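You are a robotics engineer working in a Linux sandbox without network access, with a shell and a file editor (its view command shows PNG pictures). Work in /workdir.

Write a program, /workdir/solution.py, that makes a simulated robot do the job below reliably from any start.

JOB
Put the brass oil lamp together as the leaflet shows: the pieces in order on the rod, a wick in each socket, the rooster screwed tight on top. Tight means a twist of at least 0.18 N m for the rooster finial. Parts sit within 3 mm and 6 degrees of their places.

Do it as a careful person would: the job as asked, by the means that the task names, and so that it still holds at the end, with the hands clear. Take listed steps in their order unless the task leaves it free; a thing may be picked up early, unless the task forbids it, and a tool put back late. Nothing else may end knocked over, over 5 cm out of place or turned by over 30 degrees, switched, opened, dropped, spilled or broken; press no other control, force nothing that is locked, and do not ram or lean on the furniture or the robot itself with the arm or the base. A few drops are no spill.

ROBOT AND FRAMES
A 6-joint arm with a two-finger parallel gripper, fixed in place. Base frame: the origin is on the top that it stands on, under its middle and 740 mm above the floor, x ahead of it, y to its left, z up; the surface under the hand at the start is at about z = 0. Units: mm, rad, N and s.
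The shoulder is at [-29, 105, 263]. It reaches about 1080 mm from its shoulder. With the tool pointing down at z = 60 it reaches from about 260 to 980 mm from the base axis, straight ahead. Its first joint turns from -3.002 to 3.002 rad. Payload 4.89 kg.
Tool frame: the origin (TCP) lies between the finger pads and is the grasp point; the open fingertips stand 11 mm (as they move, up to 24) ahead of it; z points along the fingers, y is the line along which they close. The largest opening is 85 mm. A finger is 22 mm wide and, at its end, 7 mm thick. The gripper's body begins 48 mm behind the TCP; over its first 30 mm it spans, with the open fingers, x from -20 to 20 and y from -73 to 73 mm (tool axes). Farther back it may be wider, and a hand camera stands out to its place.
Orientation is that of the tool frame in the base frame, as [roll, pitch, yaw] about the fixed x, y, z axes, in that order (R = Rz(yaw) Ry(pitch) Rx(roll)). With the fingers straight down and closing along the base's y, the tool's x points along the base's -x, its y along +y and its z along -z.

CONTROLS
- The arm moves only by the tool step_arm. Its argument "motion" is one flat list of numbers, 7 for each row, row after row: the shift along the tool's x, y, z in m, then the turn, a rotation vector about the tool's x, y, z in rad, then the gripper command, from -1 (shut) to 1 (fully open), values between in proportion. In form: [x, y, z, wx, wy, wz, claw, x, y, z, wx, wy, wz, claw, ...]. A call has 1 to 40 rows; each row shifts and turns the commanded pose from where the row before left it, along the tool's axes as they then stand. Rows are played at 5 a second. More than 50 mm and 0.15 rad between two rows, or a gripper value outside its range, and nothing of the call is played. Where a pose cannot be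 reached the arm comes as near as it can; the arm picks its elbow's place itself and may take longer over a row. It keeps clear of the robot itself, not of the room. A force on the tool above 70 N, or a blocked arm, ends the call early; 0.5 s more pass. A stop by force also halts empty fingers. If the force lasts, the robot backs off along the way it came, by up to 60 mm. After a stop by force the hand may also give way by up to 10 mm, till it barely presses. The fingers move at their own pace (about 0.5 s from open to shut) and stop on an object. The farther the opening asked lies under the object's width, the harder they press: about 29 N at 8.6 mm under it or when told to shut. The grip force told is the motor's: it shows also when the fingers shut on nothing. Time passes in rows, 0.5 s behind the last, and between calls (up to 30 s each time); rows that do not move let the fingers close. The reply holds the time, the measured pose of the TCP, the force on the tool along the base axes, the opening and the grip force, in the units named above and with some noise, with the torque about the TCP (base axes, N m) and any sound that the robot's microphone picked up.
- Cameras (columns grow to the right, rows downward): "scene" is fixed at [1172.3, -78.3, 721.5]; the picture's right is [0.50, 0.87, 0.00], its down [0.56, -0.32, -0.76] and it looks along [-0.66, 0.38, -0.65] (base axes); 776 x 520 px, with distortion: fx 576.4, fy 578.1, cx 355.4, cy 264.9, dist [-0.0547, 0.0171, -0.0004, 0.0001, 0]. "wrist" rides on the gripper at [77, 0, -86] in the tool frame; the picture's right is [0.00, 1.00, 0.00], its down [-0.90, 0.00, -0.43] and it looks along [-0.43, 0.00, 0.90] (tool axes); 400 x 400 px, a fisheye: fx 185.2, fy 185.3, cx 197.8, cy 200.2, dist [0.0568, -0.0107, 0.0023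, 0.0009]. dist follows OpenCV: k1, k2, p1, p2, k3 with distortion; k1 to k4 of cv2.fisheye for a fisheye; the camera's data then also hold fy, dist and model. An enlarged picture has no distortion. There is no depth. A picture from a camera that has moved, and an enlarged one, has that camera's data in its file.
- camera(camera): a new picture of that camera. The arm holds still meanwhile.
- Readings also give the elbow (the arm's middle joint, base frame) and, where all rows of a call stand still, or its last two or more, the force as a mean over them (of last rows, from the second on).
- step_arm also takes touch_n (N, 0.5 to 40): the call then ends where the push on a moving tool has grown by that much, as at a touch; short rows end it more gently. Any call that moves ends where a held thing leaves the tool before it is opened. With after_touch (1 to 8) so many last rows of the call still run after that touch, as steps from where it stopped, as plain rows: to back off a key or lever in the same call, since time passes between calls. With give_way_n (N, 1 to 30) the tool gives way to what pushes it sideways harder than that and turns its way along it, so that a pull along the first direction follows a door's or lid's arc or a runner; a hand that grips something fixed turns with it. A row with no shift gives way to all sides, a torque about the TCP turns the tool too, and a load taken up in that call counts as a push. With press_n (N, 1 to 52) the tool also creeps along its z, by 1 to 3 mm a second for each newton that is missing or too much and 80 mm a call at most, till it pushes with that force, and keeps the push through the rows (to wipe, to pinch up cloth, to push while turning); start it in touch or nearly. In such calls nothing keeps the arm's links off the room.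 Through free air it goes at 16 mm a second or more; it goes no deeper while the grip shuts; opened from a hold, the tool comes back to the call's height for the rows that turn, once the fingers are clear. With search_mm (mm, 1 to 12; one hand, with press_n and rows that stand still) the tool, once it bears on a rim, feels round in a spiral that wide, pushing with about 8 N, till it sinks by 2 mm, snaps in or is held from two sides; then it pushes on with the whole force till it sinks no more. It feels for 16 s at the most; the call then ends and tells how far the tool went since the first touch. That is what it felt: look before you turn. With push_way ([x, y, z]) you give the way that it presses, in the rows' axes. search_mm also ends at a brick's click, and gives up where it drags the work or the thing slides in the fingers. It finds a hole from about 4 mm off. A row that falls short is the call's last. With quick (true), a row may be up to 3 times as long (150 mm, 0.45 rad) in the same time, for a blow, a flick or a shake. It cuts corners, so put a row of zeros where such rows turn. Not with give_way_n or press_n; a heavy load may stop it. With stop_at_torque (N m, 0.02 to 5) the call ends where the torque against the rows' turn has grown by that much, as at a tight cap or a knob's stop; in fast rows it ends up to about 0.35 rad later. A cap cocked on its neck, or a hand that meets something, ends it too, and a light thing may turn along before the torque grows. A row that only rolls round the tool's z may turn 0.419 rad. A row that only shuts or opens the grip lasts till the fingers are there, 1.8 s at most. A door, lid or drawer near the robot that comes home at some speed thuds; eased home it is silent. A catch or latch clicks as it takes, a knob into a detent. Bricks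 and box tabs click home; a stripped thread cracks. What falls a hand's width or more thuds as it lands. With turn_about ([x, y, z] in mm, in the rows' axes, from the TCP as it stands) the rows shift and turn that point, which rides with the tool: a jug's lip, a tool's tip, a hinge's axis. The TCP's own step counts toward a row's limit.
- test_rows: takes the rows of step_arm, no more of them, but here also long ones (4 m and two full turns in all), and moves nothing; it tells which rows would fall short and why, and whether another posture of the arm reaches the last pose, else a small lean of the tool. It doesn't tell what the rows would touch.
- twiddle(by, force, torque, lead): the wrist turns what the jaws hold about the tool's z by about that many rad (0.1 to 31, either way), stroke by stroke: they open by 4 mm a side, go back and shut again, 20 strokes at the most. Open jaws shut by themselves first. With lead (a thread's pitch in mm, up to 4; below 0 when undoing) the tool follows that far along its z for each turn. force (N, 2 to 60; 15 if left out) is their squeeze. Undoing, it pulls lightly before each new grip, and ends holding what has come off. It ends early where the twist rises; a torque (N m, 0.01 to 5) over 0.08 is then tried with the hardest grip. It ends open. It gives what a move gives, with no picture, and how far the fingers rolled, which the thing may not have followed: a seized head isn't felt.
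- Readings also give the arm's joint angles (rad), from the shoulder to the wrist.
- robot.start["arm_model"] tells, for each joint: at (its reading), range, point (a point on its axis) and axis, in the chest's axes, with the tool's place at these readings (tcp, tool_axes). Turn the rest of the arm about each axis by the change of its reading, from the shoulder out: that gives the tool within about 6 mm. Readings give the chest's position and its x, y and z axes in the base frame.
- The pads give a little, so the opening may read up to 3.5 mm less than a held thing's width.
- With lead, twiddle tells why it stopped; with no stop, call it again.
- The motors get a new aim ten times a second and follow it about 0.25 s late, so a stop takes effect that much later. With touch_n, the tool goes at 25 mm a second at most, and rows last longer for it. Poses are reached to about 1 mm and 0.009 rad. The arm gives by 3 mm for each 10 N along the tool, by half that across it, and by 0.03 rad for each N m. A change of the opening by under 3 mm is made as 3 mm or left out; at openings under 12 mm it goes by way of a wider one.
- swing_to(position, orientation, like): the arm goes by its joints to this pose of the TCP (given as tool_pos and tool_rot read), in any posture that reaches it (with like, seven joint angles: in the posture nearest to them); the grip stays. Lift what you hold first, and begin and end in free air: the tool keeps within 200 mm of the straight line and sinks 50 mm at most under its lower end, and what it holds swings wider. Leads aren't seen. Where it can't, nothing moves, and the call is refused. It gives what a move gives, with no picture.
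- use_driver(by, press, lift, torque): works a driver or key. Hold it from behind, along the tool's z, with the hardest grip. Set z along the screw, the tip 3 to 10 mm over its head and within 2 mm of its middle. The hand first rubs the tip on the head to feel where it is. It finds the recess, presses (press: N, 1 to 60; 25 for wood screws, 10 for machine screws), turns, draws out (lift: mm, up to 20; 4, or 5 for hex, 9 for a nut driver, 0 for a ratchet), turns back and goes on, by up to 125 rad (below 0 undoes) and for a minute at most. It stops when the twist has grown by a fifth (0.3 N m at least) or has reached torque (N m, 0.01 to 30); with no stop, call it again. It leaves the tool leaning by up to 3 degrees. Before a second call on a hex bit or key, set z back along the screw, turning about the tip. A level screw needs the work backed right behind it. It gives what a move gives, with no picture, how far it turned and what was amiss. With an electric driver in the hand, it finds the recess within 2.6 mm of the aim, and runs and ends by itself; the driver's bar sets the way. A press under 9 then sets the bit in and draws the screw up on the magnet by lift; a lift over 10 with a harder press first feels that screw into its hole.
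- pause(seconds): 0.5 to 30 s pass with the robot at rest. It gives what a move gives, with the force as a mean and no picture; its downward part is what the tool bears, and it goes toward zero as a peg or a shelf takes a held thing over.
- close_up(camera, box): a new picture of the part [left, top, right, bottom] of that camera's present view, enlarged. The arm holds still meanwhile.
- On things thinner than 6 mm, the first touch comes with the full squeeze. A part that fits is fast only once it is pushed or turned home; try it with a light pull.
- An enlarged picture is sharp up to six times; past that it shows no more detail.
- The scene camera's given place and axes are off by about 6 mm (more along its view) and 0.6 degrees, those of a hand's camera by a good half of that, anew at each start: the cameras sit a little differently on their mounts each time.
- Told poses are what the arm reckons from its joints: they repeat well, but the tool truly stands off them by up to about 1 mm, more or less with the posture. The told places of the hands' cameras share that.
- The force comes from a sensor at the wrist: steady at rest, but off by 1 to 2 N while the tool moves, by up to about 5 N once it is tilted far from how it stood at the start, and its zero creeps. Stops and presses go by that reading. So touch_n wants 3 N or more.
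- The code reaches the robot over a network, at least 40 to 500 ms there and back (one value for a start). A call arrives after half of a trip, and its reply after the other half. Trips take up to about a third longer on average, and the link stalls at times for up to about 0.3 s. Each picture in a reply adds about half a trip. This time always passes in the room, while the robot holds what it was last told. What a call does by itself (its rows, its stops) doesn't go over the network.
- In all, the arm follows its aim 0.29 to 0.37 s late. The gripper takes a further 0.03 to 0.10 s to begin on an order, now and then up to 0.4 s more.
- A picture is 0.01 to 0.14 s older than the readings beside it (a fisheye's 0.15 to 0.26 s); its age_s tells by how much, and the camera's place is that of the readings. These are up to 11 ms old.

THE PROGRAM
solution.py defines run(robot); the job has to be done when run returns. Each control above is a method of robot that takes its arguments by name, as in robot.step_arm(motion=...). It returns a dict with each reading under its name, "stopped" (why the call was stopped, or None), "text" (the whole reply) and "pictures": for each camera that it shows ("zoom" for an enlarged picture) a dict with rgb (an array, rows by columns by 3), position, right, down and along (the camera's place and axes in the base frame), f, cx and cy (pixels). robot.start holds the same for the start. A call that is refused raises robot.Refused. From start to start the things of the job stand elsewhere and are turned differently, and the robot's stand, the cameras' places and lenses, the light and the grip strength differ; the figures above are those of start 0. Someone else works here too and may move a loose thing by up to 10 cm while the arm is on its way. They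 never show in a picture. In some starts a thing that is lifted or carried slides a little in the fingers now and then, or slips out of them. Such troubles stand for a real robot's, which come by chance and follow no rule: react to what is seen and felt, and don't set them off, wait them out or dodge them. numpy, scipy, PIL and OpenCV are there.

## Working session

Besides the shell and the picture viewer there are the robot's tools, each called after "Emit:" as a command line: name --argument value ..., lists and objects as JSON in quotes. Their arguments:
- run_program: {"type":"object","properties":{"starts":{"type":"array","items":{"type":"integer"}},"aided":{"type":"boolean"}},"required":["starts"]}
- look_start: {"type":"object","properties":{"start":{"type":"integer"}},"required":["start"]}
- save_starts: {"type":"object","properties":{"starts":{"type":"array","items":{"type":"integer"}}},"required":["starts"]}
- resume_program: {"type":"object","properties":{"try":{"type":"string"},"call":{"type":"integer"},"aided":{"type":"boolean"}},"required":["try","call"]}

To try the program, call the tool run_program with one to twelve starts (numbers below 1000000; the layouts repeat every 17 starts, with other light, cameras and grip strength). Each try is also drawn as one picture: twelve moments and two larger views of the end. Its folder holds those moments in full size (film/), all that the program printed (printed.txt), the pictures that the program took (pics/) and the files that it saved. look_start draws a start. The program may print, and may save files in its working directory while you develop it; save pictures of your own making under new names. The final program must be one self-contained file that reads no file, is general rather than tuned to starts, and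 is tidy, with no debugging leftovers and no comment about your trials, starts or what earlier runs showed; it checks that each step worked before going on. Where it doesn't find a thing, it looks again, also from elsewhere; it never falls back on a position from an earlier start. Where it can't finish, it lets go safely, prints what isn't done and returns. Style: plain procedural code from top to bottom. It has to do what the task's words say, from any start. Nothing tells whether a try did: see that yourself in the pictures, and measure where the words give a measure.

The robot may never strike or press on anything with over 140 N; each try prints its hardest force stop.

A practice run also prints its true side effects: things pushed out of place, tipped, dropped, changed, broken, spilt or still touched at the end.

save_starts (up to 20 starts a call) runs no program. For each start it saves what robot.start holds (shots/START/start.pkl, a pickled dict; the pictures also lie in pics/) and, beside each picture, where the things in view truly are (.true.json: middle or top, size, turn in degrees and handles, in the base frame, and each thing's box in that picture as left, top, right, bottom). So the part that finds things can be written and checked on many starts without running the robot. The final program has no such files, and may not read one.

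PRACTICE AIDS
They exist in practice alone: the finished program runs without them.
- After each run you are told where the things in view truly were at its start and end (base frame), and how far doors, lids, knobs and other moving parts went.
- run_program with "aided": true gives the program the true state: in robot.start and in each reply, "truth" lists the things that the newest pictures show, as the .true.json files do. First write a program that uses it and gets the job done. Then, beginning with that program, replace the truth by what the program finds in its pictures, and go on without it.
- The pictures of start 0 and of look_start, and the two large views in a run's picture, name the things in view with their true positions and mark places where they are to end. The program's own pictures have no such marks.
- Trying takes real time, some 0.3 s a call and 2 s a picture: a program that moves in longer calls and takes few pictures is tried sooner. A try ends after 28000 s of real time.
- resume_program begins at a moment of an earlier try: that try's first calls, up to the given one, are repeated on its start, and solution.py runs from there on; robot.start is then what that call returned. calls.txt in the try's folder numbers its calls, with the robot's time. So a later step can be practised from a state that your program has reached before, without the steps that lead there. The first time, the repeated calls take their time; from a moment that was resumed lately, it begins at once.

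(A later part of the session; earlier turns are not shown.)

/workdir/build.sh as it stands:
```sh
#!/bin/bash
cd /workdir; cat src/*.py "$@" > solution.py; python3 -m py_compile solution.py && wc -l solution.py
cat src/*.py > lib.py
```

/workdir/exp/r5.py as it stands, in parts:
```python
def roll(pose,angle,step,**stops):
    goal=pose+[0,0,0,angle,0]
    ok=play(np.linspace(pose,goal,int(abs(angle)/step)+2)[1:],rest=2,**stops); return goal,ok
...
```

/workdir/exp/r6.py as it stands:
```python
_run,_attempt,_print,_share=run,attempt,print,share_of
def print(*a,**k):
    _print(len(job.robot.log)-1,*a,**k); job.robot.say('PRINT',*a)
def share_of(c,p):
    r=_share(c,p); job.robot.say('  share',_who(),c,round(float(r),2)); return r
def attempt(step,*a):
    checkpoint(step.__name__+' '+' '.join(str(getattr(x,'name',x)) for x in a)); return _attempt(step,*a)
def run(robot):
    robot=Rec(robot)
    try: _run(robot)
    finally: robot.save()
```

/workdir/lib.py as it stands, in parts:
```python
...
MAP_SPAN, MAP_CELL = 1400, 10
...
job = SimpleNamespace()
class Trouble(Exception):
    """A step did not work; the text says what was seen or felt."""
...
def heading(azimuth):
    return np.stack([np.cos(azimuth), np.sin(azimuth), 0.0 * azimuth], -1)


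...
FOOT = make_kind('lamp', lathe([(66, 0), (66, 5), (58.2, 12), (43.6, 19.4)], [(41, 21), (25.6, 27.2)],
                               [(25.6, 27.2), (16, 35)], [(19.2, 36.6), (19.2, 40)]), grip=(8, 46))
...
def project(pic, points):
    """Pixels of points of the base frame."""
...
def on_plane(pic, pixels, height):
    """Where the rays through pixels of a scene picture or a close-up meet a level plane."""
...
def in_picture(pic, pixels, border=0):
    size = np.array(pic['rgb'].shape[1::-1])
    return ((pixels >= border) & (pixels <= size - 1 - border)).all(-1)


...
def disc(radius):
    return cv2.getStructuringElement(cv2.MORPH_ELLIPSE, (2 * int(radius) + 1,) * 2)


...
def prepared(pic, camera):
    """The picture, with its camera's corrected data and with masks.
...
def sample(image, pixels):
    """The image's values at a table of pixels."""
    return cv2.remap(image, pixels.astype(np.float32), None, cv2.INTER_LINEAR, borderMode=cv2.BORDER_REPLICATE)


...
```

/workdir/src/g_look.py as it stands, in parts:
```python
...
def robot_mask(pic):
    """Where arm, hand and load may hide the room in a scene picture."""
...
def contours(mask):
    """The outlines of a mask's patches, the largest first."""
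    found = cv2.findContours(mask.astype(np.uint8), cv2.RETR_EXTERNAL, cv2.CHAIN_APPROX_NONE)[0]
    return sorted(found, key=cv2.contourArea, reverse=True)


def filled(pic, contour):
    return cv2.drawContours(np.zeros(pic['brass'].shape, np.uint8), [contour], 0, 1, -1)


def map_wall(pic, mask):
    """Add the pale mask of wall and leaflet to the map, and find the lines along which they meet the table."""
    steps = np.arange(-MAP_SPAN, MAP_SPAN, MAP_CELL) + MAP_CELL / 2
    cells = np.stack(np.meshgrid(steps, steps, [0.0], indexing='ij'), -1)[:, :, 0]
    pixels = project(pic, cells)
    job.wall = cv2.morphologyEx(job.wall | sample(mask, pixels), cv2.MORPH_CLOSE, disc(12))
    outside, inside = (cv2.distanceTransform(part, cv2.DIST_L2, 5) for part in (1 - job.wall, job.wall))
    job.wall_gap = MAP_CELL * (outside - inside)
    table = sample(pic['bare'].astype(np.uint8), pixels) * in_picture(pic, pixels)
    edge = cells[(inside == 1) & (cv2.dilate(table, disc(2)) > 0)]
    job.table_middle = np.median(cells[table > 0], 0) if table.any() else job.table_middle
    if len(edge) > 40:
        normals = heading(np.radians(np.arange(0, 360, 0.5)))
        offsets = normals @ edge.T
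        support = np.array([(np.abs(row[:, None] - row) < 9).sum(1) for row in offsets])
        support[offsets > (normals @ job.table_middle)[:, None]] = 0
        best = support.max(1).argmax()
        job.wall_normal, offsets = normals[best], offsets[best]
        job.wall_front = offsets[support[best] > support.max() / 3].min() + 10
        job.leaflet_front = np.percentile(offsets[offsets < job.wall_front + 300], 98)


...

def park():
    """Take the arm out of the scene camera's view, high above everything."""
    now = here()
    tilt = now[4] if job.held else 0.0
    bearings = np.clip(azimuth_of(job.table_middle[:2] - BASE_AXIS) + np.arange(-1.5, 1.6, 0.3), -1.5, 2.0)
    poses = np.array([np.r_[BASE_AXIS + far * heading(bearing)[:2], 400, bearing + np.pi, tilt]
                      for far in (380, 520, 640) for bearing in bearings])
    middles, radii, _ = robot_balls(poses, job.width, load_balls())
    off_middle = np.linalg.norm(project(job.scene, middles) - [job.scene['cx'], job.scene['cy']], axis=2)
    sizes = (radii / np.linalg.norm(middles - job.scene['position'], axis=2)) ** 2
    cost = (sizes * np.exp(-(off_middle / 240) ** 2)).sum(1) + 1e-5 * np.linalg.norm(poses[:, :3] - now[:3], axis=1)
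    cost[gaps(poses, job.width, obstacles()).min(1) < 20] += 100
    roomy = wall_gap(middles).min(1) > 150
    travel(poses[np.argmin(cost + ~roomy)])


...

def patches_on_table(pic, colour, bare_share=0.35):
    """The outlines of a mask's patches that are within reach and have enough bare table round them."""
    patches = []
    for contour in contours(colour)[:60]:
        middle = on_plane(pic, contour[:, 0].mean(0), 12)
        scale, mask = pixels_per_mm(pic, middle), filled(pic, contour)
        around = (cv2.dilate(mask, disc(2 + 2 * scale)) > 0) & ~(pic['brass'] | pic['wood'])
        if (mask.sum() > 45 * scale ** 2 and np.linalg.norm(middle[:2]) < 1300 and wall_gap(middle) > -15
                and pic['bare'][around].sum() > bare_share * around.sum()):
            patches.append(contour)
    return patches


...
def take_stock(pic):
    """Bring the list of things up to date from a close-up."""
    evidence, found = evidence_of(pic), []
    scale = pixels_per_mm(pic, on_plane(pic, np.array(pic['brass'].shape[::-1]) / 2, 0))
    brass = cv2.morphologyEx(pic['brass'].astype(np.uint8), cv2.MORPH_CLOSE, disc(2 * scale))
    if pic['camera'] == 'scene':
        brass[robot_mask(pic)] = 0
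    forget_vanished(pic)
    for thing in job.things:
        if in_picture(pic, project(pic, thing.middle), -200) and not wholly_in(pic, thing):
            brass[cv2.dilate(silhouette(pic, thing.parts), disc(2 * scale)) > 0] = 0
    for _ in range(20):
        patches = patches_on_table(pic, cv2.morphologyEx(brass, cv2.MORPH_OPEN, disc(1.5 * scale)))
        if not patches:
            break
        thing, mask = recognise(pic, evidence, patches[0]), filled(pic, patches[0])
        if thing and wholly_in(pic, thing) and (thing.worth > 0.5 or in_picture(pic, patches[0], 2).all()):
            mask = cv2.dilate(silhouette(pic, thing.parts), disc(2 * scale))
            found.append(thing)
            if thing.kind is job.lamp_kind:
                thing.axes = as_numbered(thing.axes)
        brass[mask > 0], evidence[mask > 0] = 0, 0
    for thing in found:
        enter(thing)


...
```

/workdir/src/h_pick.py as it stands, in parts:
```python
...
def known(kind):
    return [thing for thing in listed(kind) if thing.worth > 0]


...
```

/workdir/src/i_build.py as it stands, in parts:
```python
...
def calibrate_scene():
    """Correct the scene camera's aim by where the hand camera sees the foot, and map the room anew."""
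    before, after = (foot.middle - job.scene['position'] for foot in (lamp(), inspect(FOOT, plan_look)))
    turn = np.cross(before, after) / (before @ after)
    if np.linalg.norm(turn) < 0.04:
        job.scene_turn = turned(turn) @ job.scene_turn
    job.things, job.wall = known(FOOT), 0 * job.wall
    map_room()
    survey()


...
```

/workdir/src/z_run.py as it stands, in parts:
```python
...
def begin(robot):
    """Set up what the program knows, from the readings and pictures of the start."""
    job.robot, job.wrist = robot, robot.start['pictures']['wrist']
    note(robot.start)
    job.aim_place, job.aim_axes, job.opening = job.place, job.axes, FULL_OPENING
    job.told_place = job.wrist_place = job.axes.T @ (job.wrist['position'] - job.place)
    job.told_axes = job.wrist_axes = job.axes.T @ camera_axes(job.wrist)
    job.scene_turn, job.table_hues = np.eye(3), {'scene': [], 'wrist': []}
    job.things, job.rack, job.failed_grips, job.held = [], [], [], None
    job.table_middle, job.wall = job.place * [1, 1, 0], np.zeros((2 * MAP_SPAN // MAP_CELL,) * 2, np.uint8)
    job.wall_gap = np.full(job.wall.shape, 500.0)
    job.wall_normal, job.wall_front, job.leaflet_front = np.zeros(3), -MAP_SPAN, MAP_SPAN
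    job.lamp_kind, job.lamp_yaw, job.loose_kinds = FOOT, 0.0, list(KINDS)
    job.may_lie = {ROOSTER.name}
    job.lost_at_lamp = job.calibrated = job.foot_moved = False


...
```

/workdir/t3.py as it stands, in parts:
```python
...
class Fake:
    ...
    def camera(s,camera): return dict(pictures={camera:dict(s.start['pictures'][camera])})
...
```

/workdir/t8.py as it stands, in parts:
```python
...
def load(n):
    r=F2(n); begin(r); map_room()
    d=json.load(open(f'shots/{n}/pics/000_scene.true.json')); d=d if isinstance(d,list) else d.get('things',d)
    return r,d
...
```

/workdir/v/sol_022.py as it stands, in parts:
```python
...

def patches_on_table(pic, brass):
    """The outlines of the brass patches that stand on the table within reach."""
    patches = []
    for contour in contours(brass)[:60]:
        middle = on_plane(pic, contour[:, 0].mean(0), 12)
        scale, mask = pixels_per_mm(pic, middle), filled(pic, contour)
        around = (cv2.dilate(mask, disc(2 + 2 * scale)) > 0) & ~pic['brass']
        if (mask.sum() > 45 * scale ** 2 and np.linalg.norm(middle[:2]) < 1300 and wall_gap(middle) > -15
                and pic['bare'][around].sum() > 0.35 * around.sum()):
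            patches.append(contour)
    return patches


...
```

View /workdir/v/a.png

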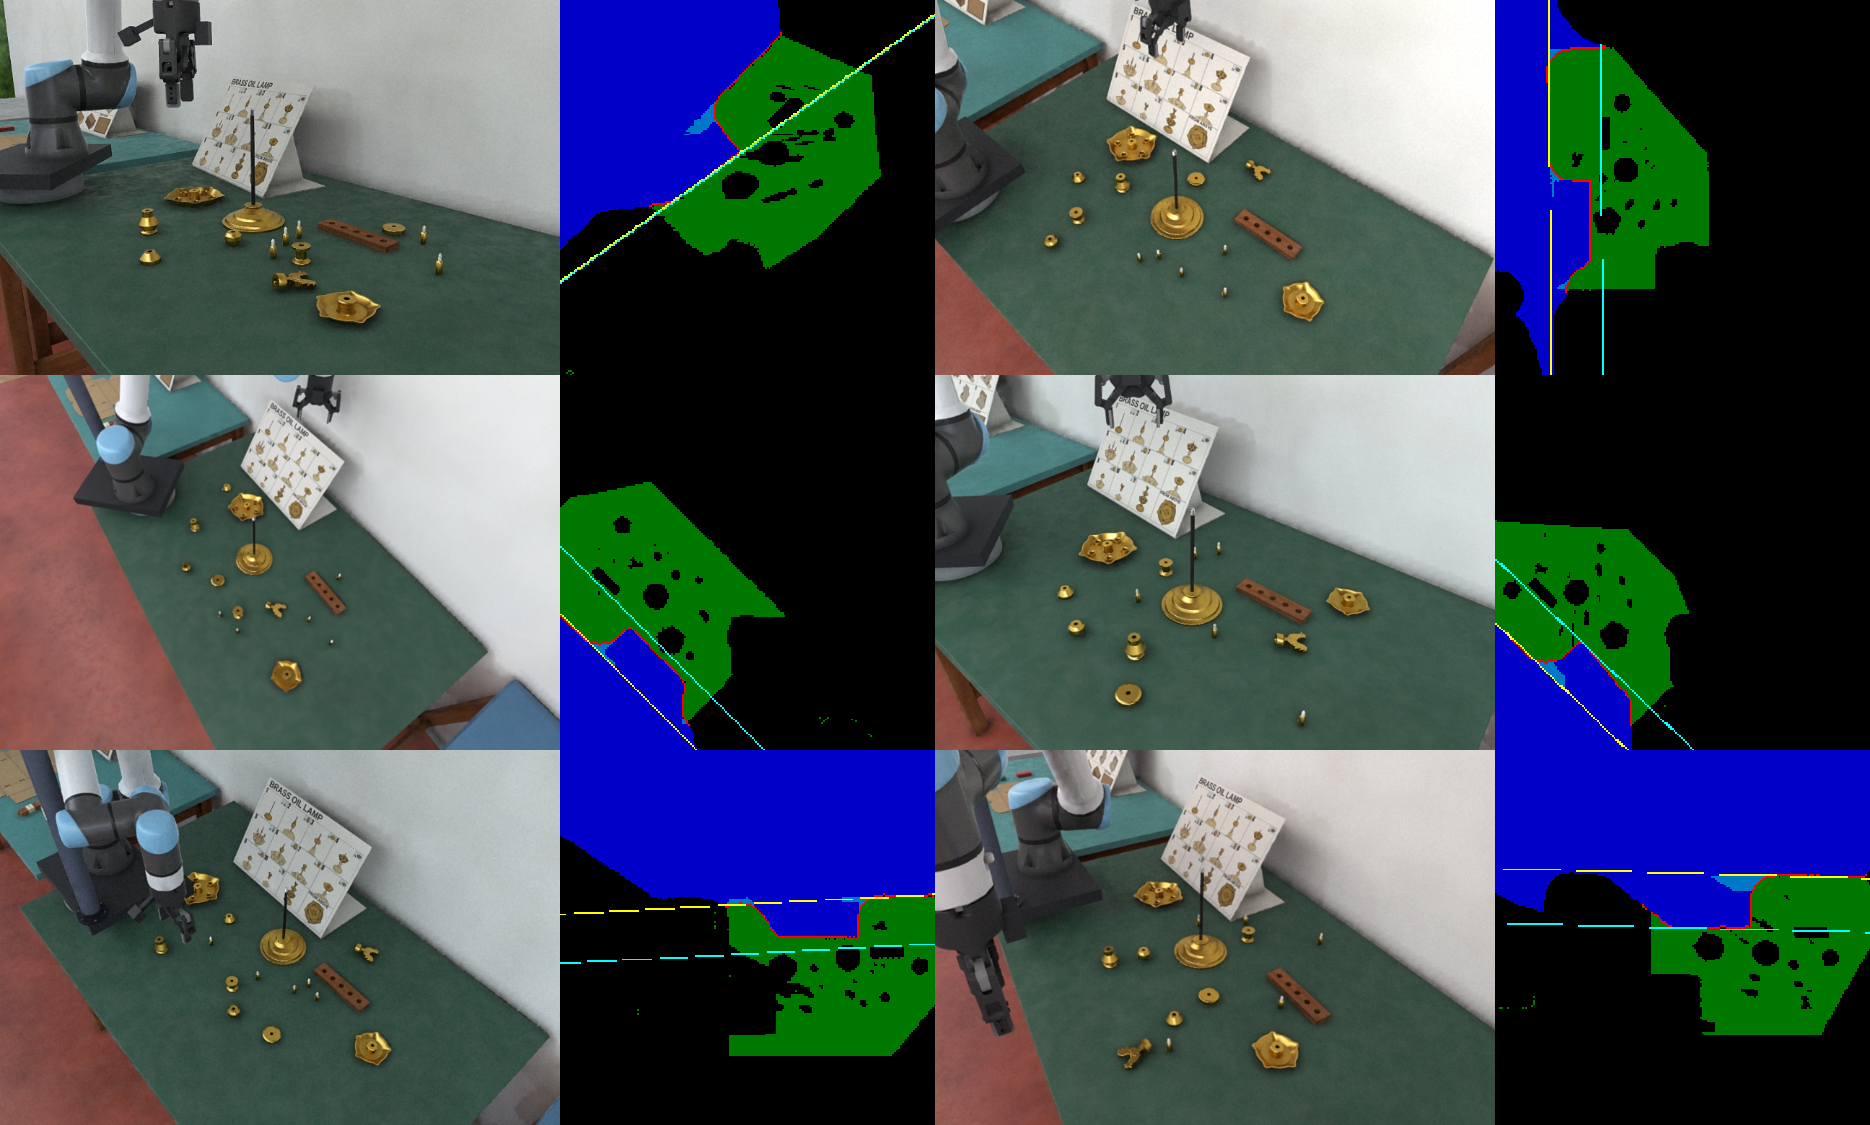

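```bash
cd /workdir && python3 - <<'EOF'
def sub(path, old, new, n=1):
    s=open(path).read(); assert s.count(old)>=1, (path, old); s=s.replace(old,new) if n==0 else s.replace(old,new,n); open(path,'w').write(s)
s=open('src/g_look.py').read()
a=s.index('def map_wall'); b=s.index('def park')
s=s[:a]+'''def map_wall(pic, wall, table):
    """Add the mask of wall and leaflet to the map, and find the lines along which they meet the table's mask."""
    steps = np.arange(-MAP_SPAN, MAP_SPAN, MAP_CELL) + MAP_CELL / 2
    cells = np.stack(np.meshgrid(steps, steps, [0.0], indexing='ij'), -1)[:, :, 0]
    pixels = project(pic, cells)
    job.wall = cv2.morphologyEx(job.wall | sample(wall, pixels), cv2.MORPH_CLOSE, disc(12))
    outside, inside = (cv2.distanceTransform(part, cv2.DIST_L2, 5) for part in (1 - job.wall, job.wall))
    job.wall_gap = MAP_CELL * (outside - inside)
    table = sample(table, pixels) * in_picture(pic, pixels)
    edge = cells[(inside == 1) & (cv2.dilate(table, disc(2)) > 0)]
    if len(edge) > 40:
        normals = heading(np.radians(np.arange(0, 360, 0.5)))
        offsets, backs = normals @ edge.T, np.percentile(normals @ cells[table > 0].T, 0.2, axis=1)
        best = np.exp(-((offsets - backs[:, None] + 5) / 12) ** 2).sum(1).argmax()
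        job.wall_normal, job.wall_front = normals[best], backs[best]
        job.leaflet_front = np.percentile(offsets[best][offsets[best] < job.wall_front + 320], 98)
        job.table_middle = np.median(cells[table > 0], 0)


def map_rack(pic, wood):
    """Cover the wick rack with cylinders."""
    rack = []
    for contour in contours(wood)[:4]:
        box = cv2.minAreaRect(on_plane(pic, contour[:, 0], 7)[:, :2].astype(np.float32))
        if 20 < min(box[1]) < 100 and max(box[1]) < 230:
            corners = np.roll(cv2.boxPoints(box), int(box[1][0] < box[1][1]), 0)
            ends = (corners[0] + corners[1]) / 2, (corners[2] + corners[3]) / 2
            rack += [(x, y, min(box[1]) / 2 + 3, 14) for x, y in np.linspace(*ends, 10)[1:-1]]
            rack += [(x, y, 3, 14) for x, y in corners]
    job.rack = rack or job.rack


def map_room():
    """Take a scene picture, and note from it where table, wall, leaflet and wick rack are."""
    job.scene = prepared(job.robot.camera(camera='scene')['pictures']['scene'], 'scene')
    pic, free = job.scene, ~robot_mask(job.scene)
    pic['brass'] &= free
    bare, pale = (contours(opened(pic[colour] & free, 2)) for colour in ('bare', 'pale'))
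    if not bare or not pale:
        raise Trouble('the scene camera does not show table and wall')
    bare = [contour for contour in bare if cv2.contourArea(contour) >= cv2.contourArea(bare[0]) / 10]
    map_wall(pic, filled(pic, pale[0]), filled(pic, *bare))
    map_rack(pic, pic['wood'] & free & filled(pic, cv2.convexHull(np.vstack(bare))))


'''+s[b:]
open('src/g_look.py','w').write(s)
sub('src/g_look.py', '''def filled(pic, contour):
    return cv2.drawContours(np.zeros(pic['brass'].shape, np.uint8), [contour], 0, 1, -1)
''','''def filled(pic, *outlines):
    return cv2.drawContours(np.zeros(pic['brass'].shape, np.uint8), outlines, -1, 1, -1)


def opened(mask, radius):
    """The mask without its specks and thin lines."""
    return cv2.morphologyEx(mask.astype(np.uint8), cv2.MORPH_OPEN, disc(radius))
''')
sub('src/g_look.py', "cv2.morphologyEx(brass, cv2.MORPH_OPEN, disc(1.5 * scale))", "opened(brass, 1.5 * scale)")
sub('src/g_look.py', '''def patches_on_table(pic, colour, bare_share=0.35):
    """The outlines of a mask's patches that are within reach and have enough bare table round them."""
    patches = []
    for contour in contours(colour)[:60]:
''','''def patches_on_table(pic, brass):
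    """The outlines of the brass patches that stand on the table within reach."""
    patches = []
    for contour in contours(brass)[:60]:
''')
sub('src/g_look.py', "> bare_share * around.sum()", "> 0.35 * around.sum()")
EOF
./build.sh exp/dev.py exp/r8.py; python3 t9.py $(seq 0 16) $(seq 1000 1039) | sort -k2,2V | cut -c1-100
```

```text
1778 solution.py
0 L0 normal [ 0.02 -1.    0.  ] leaf 88 wall -117 rack 12 8 start gap 73 aim [535. 315.   0.]
1003 L0 normal [ 0.02 -1.    0.  ] abs leaf -492 wall -696 rack 12 start gap 75 aim [555. 295.   0.]
1020 L0 normal [ 0.03 -1.    0.  ] leaf 121 wall -79 rack 12 16 start gap 74 aim [645. 255.   0.]
1037 L0 normal [ 0.01 -1.    0.  ] leaf 183 wall -102 rack 12 start gap 12 aim [525. 325.   0.]
1 L1 normal [-0.69 -0.72  0.  ] abs leaf -456 wall -672 rack 12 start gap 72 aim [ 545. -225.    0.]
1004 L1 normal [-0.7  -0.71  0.  ] leaf 102 wall -100 rack 12 8 start gap 75 aim [ 535. -255.    0.]
1021 L1 normal [-0.72 -0.69  0.  ] abs leaf -483 wall -711 rack 12 18 start gap 74 aim [ 585. -255. 
1038 L1 normal [-0.69 -0.72  0.  ] abs leaf -456 wall -667 rack 12 6 start gap 75 aim [ 585. -275.  
1005 L2 normal [ 0.01 -1.    0.  ] abs leaf -521 wall -731 rack 12 12 start gap 73 aim [665. 365.   
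1022 L2 normal [ 0.02 -1.    0.  ] leaf 92 wall -121 rack 12 9 start gap 74 aim [605. 315.   0.]
1039 L2 normal [ 0.03 -1.    0.  ] abs leaf -471 wall -679 rack 12 start gap 74 aim [555. 295.   0.]
2 L2 normal [ 0.02 -1.    0.  ] abs leaf -483 wall -705 rack 12 start gap 72 aim [535. 325.   0.]
1006 L3 normal [ 0.03 -1.    0.  ] leaf 100 wall -111 rack 12 start gap 26 aim [465. 315.   0.]
1023 L3 normal [ 0.02 -1.    0.  ] abs leaf -493 wall -715 rack 12 start gap 75 aim [625. 285.   0.]
3 L3 normal [ 0.04 -1.    0.  ] abs leaf -462 wall -677 rack 12 start gap 74 aim [475. 305.   0.]
1007 L4 normal [-0.69 -0.72  0.  ] abs leaf -363 wall -647 rack 12 start gap 75 aim [ 705. -365.    
1024 L4 normal [-0.71 -0.71  0.  ] leaf 104 wall -144 rack 12 2 start gap 75 aim [ 615. -285.    0.]
4 L4 normal [-0.69 -0.72  0.  ] abs leaf -403 wall -655 rack 12 start gap 72 aim [ 745. -285.    0.]
1008 L5 normal [-1.   -0.02  0.  ] leaf 95 wall -123 rack 12 start gap 68 aim [ 315. -585.    0.]
1025 L5 normal [-1.   -0.03  0.  ] abs leaf -492 wall -715 rack 12 start gap -14 aim [ 335. -555.   
5 L5 normal [-1.   -0.01  0.  ] abs leaf -473 wall -700 rack 12 start gap -48 aim [ 325. -565.    0.
1009 L6 normal [ 0.71 -0.71  0.  ] leaf 89 wall -209 rack 12 start gap 9 aim [175. 625.   0.]
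1026 L6 normal [ 0.71 -0.7   0.  ] abs leaf -445 wall -738 rack 12 start gap 74 aim [195. 645.   0.]
6 L6 normal [ 0.7  -0.71  0.  ] abs leaf -456 wall -736 rack 12 start gap 75 aim [265. 725.   0.]
1010 L7 normal [ 0.02 -1.    0.  ] abs leaf -524 wall -664 rack 12 3 start gap 75 aim [825. 175.   0
1027 L7 normal [ 0.02 -1.    0.  ] abs leaf -441 wall -686 rack 12 start gap 74 aim [575. 265.   0.]
7 L7 normal [ 0.01 -1.    0.  ] abs leaf -435 wall -681 rack 12 start gap 73 aim [575. 275.   0.]
1011 L8 normal [-1.   -0.01  0.  ] abs leaf -390 wall -610 rack 12 11 start gap -2 aim [ 225. -675. 
1028 L8 normal [-1.   -0.02  0.  ] abs leaf -329 wall -606 rack 12 start gap -37 aim [ 225. -645.   
8 L8 normal [-1.   -0.01  0.  ] abs leaf -400 wall -610 rack 12 start gap -24 aim [ 265. -635.    0.
1012 L9 normal [ 0.02 -1.    0.  ] abs leaf -487 wall -706 rack 12 start gap 73 aim [605. 345.   0.]
1029 L9 normal [ 0.03 -1.    0.  ] leaf 89 wall -133 rack 12 start gap -15 aim [605. 295.   0.]
9 L9 normal [ 0.03 -1.    0.  ] leaf 109 wall -115 rack 12 start gap 75 aim [525. 295.   0.]
10 L10 normal [ 0.02 -1.    0.  ] abs leaf -132 wall -340 rack 12 start gap 73 aim [775. -85.   0.]
1013 L10 normal [ 0.02 -1.    0.  ] abs leaf -152 wall -360 rack 12 start gap 75 aim [795. -65.   0.
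1030 L10 normal [ 0.01 -1.    0.  ] leaf 89 wall -121 rack 12 start gap 75 aim [775. -65.   0.]
1014 L11 normal [ 0.01 -1.    0.  ] abs leaf -419 wall -701 rack 12 start gap 73 aim [645. 345.   0.
1031 L11 normal [-0.02 -1.    0.  ] abs leaf -535 wall -750 rack 12 start gap 73 aim [585. 365.   0.
11 L11 normal [-0.01 -1.    0.  ] leaf 82 wall -132 rack 12 start gap 42 aim [515. 315.   0.]
1015 L12 normal [-0.71 -0.71  0.  ] leaf 126 wall -177 rack 12 start gap 75 aim [ 615. -245.    0.]
1032 L12 normal [-0.7  -0.71  0.  ] abs leaf -449 wall -724 rack 12 37 start gap 74 aim [ 555. -205.
12 L12 normal [-0.7  -0.71  0.  ] abs leaf -399 wall -659 rack 12 start gap 63 aim [ 685. -315.    0
1016 L13 normal [ 0.7  -0.71  0.  ] leaf 136 wall -118 rack 12 start gap -11 aim [305. 545.   0.]
1033 L13 normal [ 0.71 -0.7   0.  ] abs leaf -394 wall -616 rack 12 start gap 75 aim [295. 535.   0.
13 L13 normal [ 0.73 -0.69  0.  ] leaf 92 wall -110 rack 12 5 start gap 75 aim [285. 525.   0.]
1000 L14 normal [-1.   -0.03  0.  ] abs leaf -491 wall -687 rack 0 start gap 52 aim [ 545. -665.    
1017 L14 normal [-1.   -0.03  0.  ] abs leaf -492 wall -700 rack 12 3 start gap 74 aim [ 335. -535. 
1034 L14 normal [-1.   -0.02  0.  ] abs leaf -504 wall -716 rack 12 start gap -15 aim [ 375. -555.  
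14 L14 normal [-1.   -0.02  0.  ] leaf 95 wall -116 rack 12 start gap 73 aim [ 345. -525.    0.]
1001 L15 normal [-1.   -0.01  0.  ] abs leaf -442 wall -712 rack 12 start gap -16 aim [ 355. -675.  
1018 L15 normal [-1.    0.01  0.  ] abs leaf -455 wall -729 rack 12 start gap -21 aim [ 325. -525.  
1035 L15 normal [-1.   -0.01  0.  ] leaf 86 wall -191 rack 12 start gap 73 aim [ 335. -575.    0.]
15 L15 normal [-1.    0.01  0.  ] leaf -175 wall -180 rack 12 5 start gap 74 aim [ 315. -575.    0.]
1002 L16 normal [ 0.71 -0.7   0.  ] abs leaf -407 wall -640 rack 12 16 start gap 74 aim [205. 495.  
1019 L16 normal [ 0.72 -0.69  0.  ] leaf 140 wall -101 rack 12 start gap 70 aim [225. 535.   0.]
1036 L16 normal [ 0.7  -0.71  0.  ] leaf 164 wall -129 rack 12 start gap -24 aim [205. 545.   0.]
16 L16 normal [ 0.73 -0.69  0.  ] leaf 106 wall -131 rack 12 start gap 39 aim [185. 515.   0.]
```

```bash
cd /workdir && python3 - <<'EOF'
def sub(path, old, new, n=1):
    s=open(path).read(); assert s.count(old)>=1, (path, old); s=s.replace(old,new) if n==0 else s.replace(old,new,n); open(path,'w').write(s)
sub('src/g_look.py', '''    """Add the mask of wall and leaflet to the map, and find the lines along which they meet the table's mask."""''','''    """Add the masks of wall with leaflet and of the table to the map, and find the lines along which they meet."""''')
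sub('src/g_look.py', '''    table = sample(table, pixels) * in_picture(pic, pixels)
    edge = cells[(inside == 1) & (cv2.dilate(table, disc(2)) > 0)]
''','''    job.table = job.table | sample(table, pixels) * in_picture(pic, pixels)
    edge, top = cells[(inside == 1) & (cv2.dilate(job.table, disc(2)) > 0)], cells[job.table > 0]
''')
sub('src/g_look.py', "normals @ cells[table > 0].T", "normals @ top.T")
sub('src/g_look.py', '''        job.wall_normal, job.wall_front = normals[best], backs[best]
        job.leaflet_front = np.percentile(offsets[best][offsets[best] < job.wall_front + 320], 98)
        job.table_middle = np.median(cells[table > 0], 0)
''','''        job.wall_normal, job.wall_front, job.table_middle = normals[best], backs[best], np.median(top, 0)
        front = offsets[best][np.abs(offsets[best] - job.wall_front - 220) < 100]
        job.leaflet_front = np.percentile(front, 80) + 8 if len(front) > 20 else job.wall_front + 320
''')
sub('src/g_look.py', '''    bare = [contour for contour in bare if cv2.contourArea(contour) >= cv2.contourArea(bare[0]) / 10]
    map_wall(pic, filled(pic, pale[0]), filled(pic, *bare))
''','''    least = cv2.contourArea(bare[0]) / 50
    bare, pale = ([patch for patch in patches if cv2.contourArea(patch) >= least] for patches in (bare, pale))
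    map_wall(pic, filled(pic, *pale), filled(pic, *bare))
''')
sub('src/g_look.py', "    if not bare or not pale:\n        raise Trouble('the scene camera does not show table and wall')", "    if not bare:\n        raise Trouble('the scene camera does not show the table')")
sub('src/i_build.py', "job.things, job.wall = known(FOOT), 0 * job.wall", "job.things, job.wall, job.table = known(FOOT), 0 * job.wall, 0 * job.table")
sub('src/z_run.py', "    job.table_middle, job.wall = job.place * [1, 1, 0], np.zeros(", "    job.wall = job.table = np.zeros(")
sub('src/z_run.py', "    job.wall_gap = np.full(job.wall.shape, 500.0)", "    job.wall_gap, job.table_middle = np.full(job.wall.shape, 500.0), job.place * [1, 1, 0]")
EOF
./build.sh exp/dev.py exp/r8.py; python3 t9.py $(seq 0 16) $(seq 1000 1039) | sort -k2,2V | cut -c1-80 | sed 's/normal//; s/start//' | awk '{printf "%s | ", $0; if (NR%2==0) print ""}'; python3 t9.py 15 1020 1010 1000 8 1028 5 1037 4 >/dev/null
```

```text
1779 solution.py
0 L0  [ 0.02 -1.    0.  ] leaf 89 wall -117 rack 12 8  gap 73 aim [53 | 1003 L0  [ 0.02 -1.    0.  ] abs leaf -485 wall -696 rack 12  gap 75  | 
1020 L0  [ 0.03 -1.    0.  ] leaf 124 wall -79 rack 12 16  gap 74 aim | 1037 L0  [ 0.01 -1.    0.  ] leaf 118 wall -102 rack 12  gap 35 aim [ | 
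1 L1  [-0.69 -0.72  0.  ] abs leaf -453 wall -672 rack 12  gap 72 aim | 1004 L1  [-0.7  -0.71  0.  ] leaf 109 wall -100 rack 12 8  gap 75 aim | 
1021 L1  [-0.72 -0.69  0.  ] abs leaf -476 wall -711 rack 12 18  gap  | 1038 L1  [-0.69 -0.72  0.  ] abs leaf -451 wall -667 rack 12 6  gap 7 | 
1005 L2  [ 0.01 -1.    0.  ] abs leaf -514 wall -731 rack 12 12  gap  | 1022 L2  [ 0.02 -1.    0.  ] leaf 98 wall -121 rack 12 9  gap 74 aim  | 
1039 L2  [ 0.03 -1.    0.  ] abs leaf -468 wall -679 rack 12  gap 74  | 2 L2  [ 0.02 -1.    0.  ] abs leaf -482 wall -705 rack 12  gap 72 aim | 
1006 L3  [ 0.03 -1.    0.  ] leaf 102 wall -111 rack 12  gap 26 aim [ | 1023 L3  [ 0.02 -1.    0.  ] abs leaf -493 wall -715 rack 12  gap 75  | 
3 L3  [ 0.04 -1.    0.  ] abs leaf -462 wall -677 rack 12  gap 74 aim | 1007 L4  [-0.69 -0.72  0.  ] abs leaf -387 wall -647 rack 12  gap 75  | 
1024 L4  [-0.71 -0.71  0.  ] leaf 112 wall -144 rack 12 2  gap 75 aim | 4 L4  [-0.69 -0.72  0.  ] abs leaf -410 wall -655 rack 12  gap 72 aim | 
1008 L5  [-1.   -0.01  0.  ] leaf 101 wall -129 rack 12  gap 62 aim [ | 1025 L5  [-1.   -0.03  0.  ] abs leaf -487 wall -715 rack 12  gap -14 | 
5 L5  [-1.   -0.01  0.  ] abs leaf -466 wall -700 rack 12  gap -48 ai | 1009 L6  [ 0.71 -0.71  0.  ] leaf 89 wall -209 rack 12  gap 9 aim [17 | 
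1026 L6  [ 0.71 -0.7   0.  ] abs leaf -444 wall -738 rack 12  gap 74  | 6 L6  [ 0.7  -0.71  0.  ] abs leaf -454 wall -736 rack 12  gap 75 aim | 
1010 L7  [ 0.01 -1.    0.  ] abs leaf -418 wall -670 rack 12 3  gap 7 | 1027 L7  [ 0.02 -1.    0.  ] abs leaf -435 wall -686 rack 12  gap 74  | 
7 L7  [ 0.01 -1.    0.  ] abs leaf -435 wall -681 rack 12  gap 73 aim | 1011 L8  [-1.   -0.01  0.  ] abs leaf -393 wall -610 rack 12 11  gap  | 
1028 L8  [-1.   -0.02  0.  ] abs leaf -387 wall -606 rack 12  gap -37 | 8 L8  [-1.   -0.01  0.  ] abs leaf -393 wall -610 rack 12  gap -24 ai | 
1012 L9  [ 0.02 -1.    0.  ] abs leaf -481 wall -706 rack 12  gap 73  | 1029 L9  [ 0.03 -1.    0.  ] leaf 94 wall -133 rack 12  gap -17 aim [ | 
9 L9  [ 0.03 -1.    0.  ] leaf 114 wall -115 rack 12  gap 75 aim [525 | 10 L10  [ 0.02 -1.    0.  ] abs leaf -136 wall -340 rack 12  gap 73 a | 
1013 L10  [ 0.02 -1.    0.  ] abs leaf -146 wall -360 rack 12  gap 75 | 1030 L10  [ 0.01 -1.    0.  ] leaf 87 wall -121 rack 12  gap 75 aim [ | 
1014 L11  [ 0.01 -1.    0.  ] abs leaf -484 wall -701 rack 12  gap 73 | 1031 L11  [-0.02 -1.    0.  ] abs leaf -528 wall -750 rack 12  gap 73 | 
11 L11  [-0.01 -1.    0.  ] leaf 89 wall -132 rack 12  gap 36 aim [51 | 1015 L12  [-0.71 -0.71  0.  ] leaf 93 wall -177 rack 12  gap 75 aim [ | 
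1032 L12  [-0.7  -0.71  0.  ] abs leaf -456 wall -724 rack 12 37  gap | 12 L12  [-0.7  -0.71  0.  ] abs leaf -405 wall -659 rack 12  gap 63 a | 
1016 L13  [ 0.7  -0.71  0.  ] leaf 110 wall -118 rack 12  gap -11 aim | 1033 L13  [ 0.71 -0.7   0.  ] abs leaf -396 wall -616 rack 12  gap 75 | 
13 L13  [ 0.73 -0.69  0.  ] leaf 99 wall -110 rack 12 5  gap 75 aim [ | 1000 L14  [-1.   -0.03  0.  ] abs leaf -484 wall -687 rack 0  gap 52  | 
1017 L14  [-1.   -0.03  0.  ] abs leaf -487 wall -700 rack 12 3  gap  | 1034 L14  [-1.   -0.02  0.  ] abs leaf -503 wall -716 rack 12  gap -1 | 
14 L14  [-1.   -0.02  0.  ] leaf 97 wall -116 rack 12  gap 73 aim [ 3 | 1001 L15  [-1.   -0.01  0.  ] abs leaf -435 wall -712 rack 12  gap -1 | 
1018 L15  [-1.    0.01  0.  ] abs leaf -448 wall -729 rack 12  gap -2 | 1035 L15  [-1.   -0.01  0.  ] leaf 86 wall -191 rack 12  gap 73 aim [ | 
15 L15  [-1.   -0.02  0.  ] leaf 108 wall -165 rack 12 5  gap 74 aim  | 1002 L16  [ 0.71 -0.7   0.  ] abs leaf -410 wall -640 rack 12 16  gap | 
1019 L16  [ 0.72 -0.69  0.  ] leaf 138 wall -101 rack 12  gap 70 aim  | 1036 L16  [ 0.7  -0.71  0.  ] leaf 116 wall -129 rack 12  gap 10 aim  | 
16 L16  [ 0.73 -0.69  0.  ] leaf 104 wall -131 rack 12  gap 41 aim [1 | 
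```

View /workdir/v/a.png

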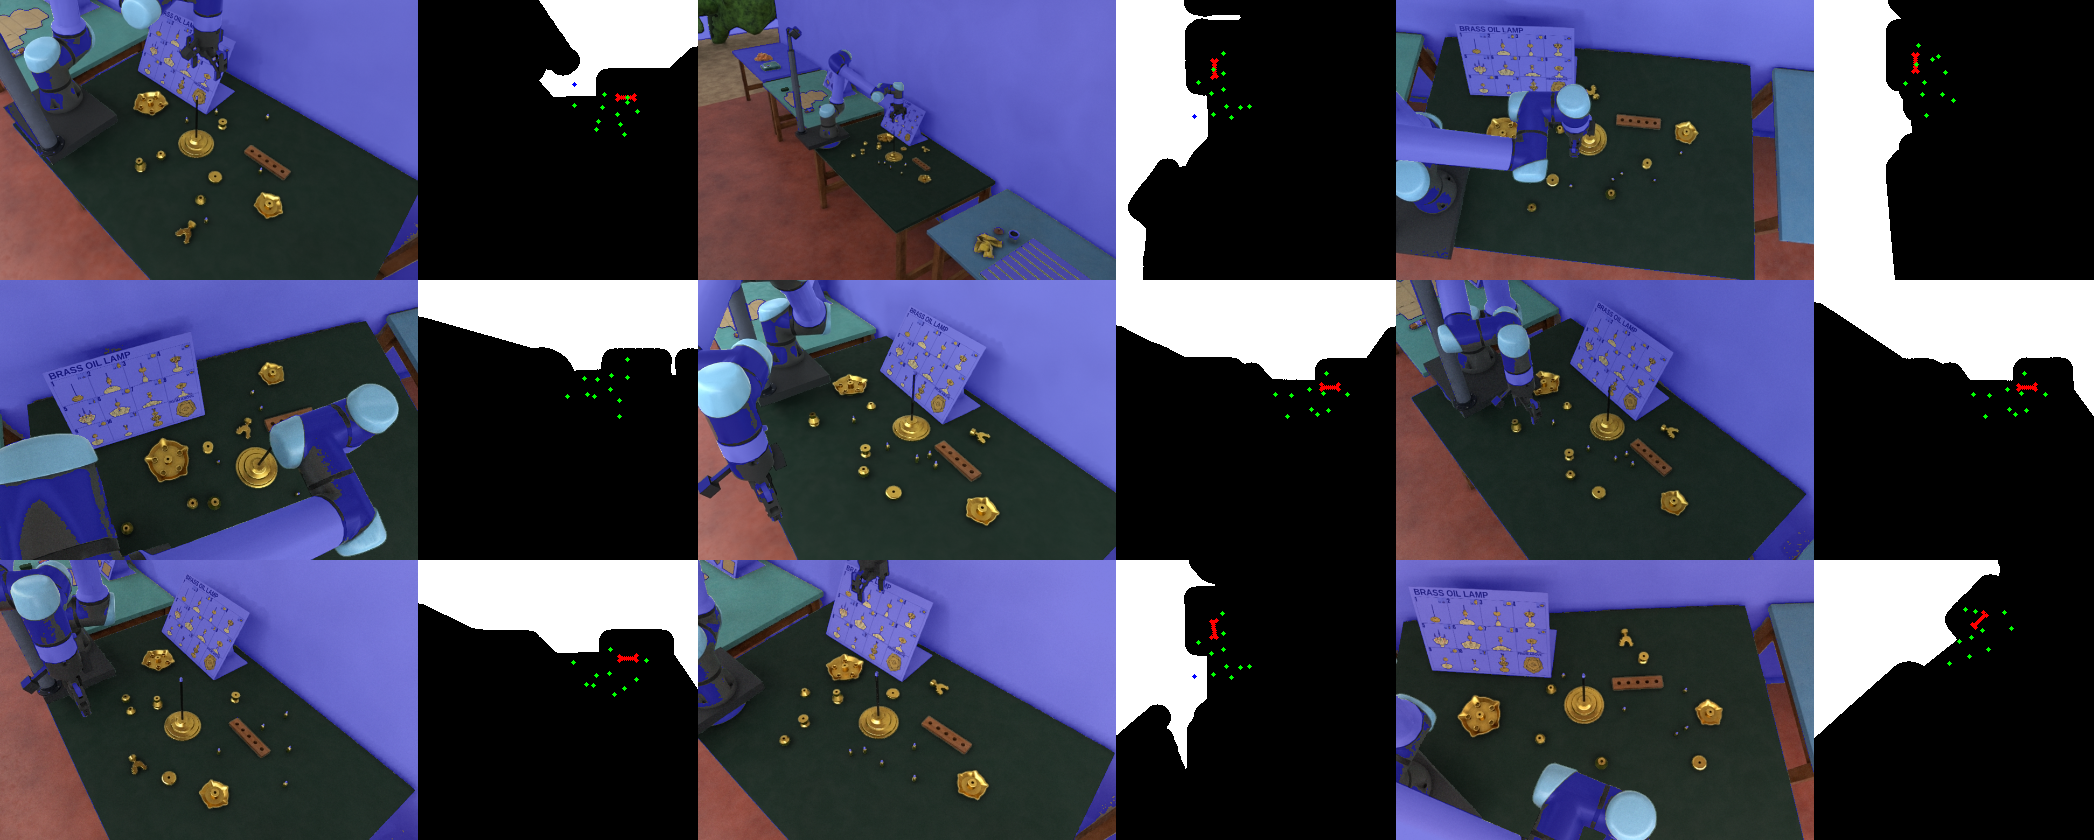

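```bash
cd /workdir && ./build.sh exp/dev.py exp/r6.py; cat > sumr.py <<'EOF'
# one line for each try: end state from the truth in the log (aided) and troubles
import sys,glob,pickle,numpy as np
Z={'tall baluster':64,'flat lamp collar':95,'large oil dish':114,'ball bead':141,'waisted baluster':170,'small oil dish':197,'cone bead':219,'rooster finial':261}
for run in sorted(glob.glob(f'runs/{sys.argv[1]}_*')):
    L=pickle.load(open(run+'/log.pkl','rb')); last={}; first={}
    for _,_,o in L:
        for t in o.get('truth',[]):
            if 'wick' not in t['name'] or 'rack' in t['name']: last[t['name']]=t; first.setdefault(t['name'],t)
    bad=[f"{n} z{last[n]['centre'][2]}" for n in Z if n in last and abs(last[n]['centre'][2]-Z[n])>1.5]
    sp=(last['large oil dish']['yaw']-last['small oil dish']['yaw']+36)%72-36 if 'small oil dish' in last and 'large oil dish' in last else None
    mv=[(n,np.linalg.norm(np.subtract(last[n]['centre'],first[n]['centre'])).round()) for n in last if 'rack' in n or 'leaflet' in n or 'foot' in n]
    F=max(np.linalg.norm(o['contact_force']) for _,_,o in L if 'contact_force' in o)
    print(run[5:],len(L),'bad',bad,'spout',sp,[(n.split()[-1],float(d)) for n,d in mv if d>1],'maxF',round(F),'leant',sum('leant' in o.get('text','') for _,_,o in L),'thud',sum('thud' in o.get('text','') for _,_,o in L))
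EOF
python3 sumr.py 025
```

```text
1765 solution.py
025_start11 75 bad ['flat lamp collar z7.0', 'large oil dish z14.0', 'ball bead z13.0', 'waisted baluster z16.0', 'small oil dish z12.0', 'cone bead z10.0', 'rooster finial z10.0'] spout -2.0 [('foot', 4.0)] maxF 4 leant 0 thud 0
025_start15 370 bad ['cone bead z10.0', 'rooster finial z10.0'] spout -8.0 [] maxF 7 leant 0 thud 0
025_start2 555 bad [] spout -1.0 [] maxF 10 leant 0 thud 0
025_start5 485 bad [] spout 3.0 [] maxF 9 leant 0 thud 0
025_start6 510 bad [] spout 0.0 [('foot', 3.0)] maxF 10 leant 0 thud 0
025_start7 510 bad [] spout 0.0 [] maxF 10 leant 0 thud 0
025_start8 499 bad [] spout 1.0 [] maxF 10 leant 0 thud 0
025_start9 543 bad [] spout 1.0 [] maxF 9 leant 0 thud 0
```

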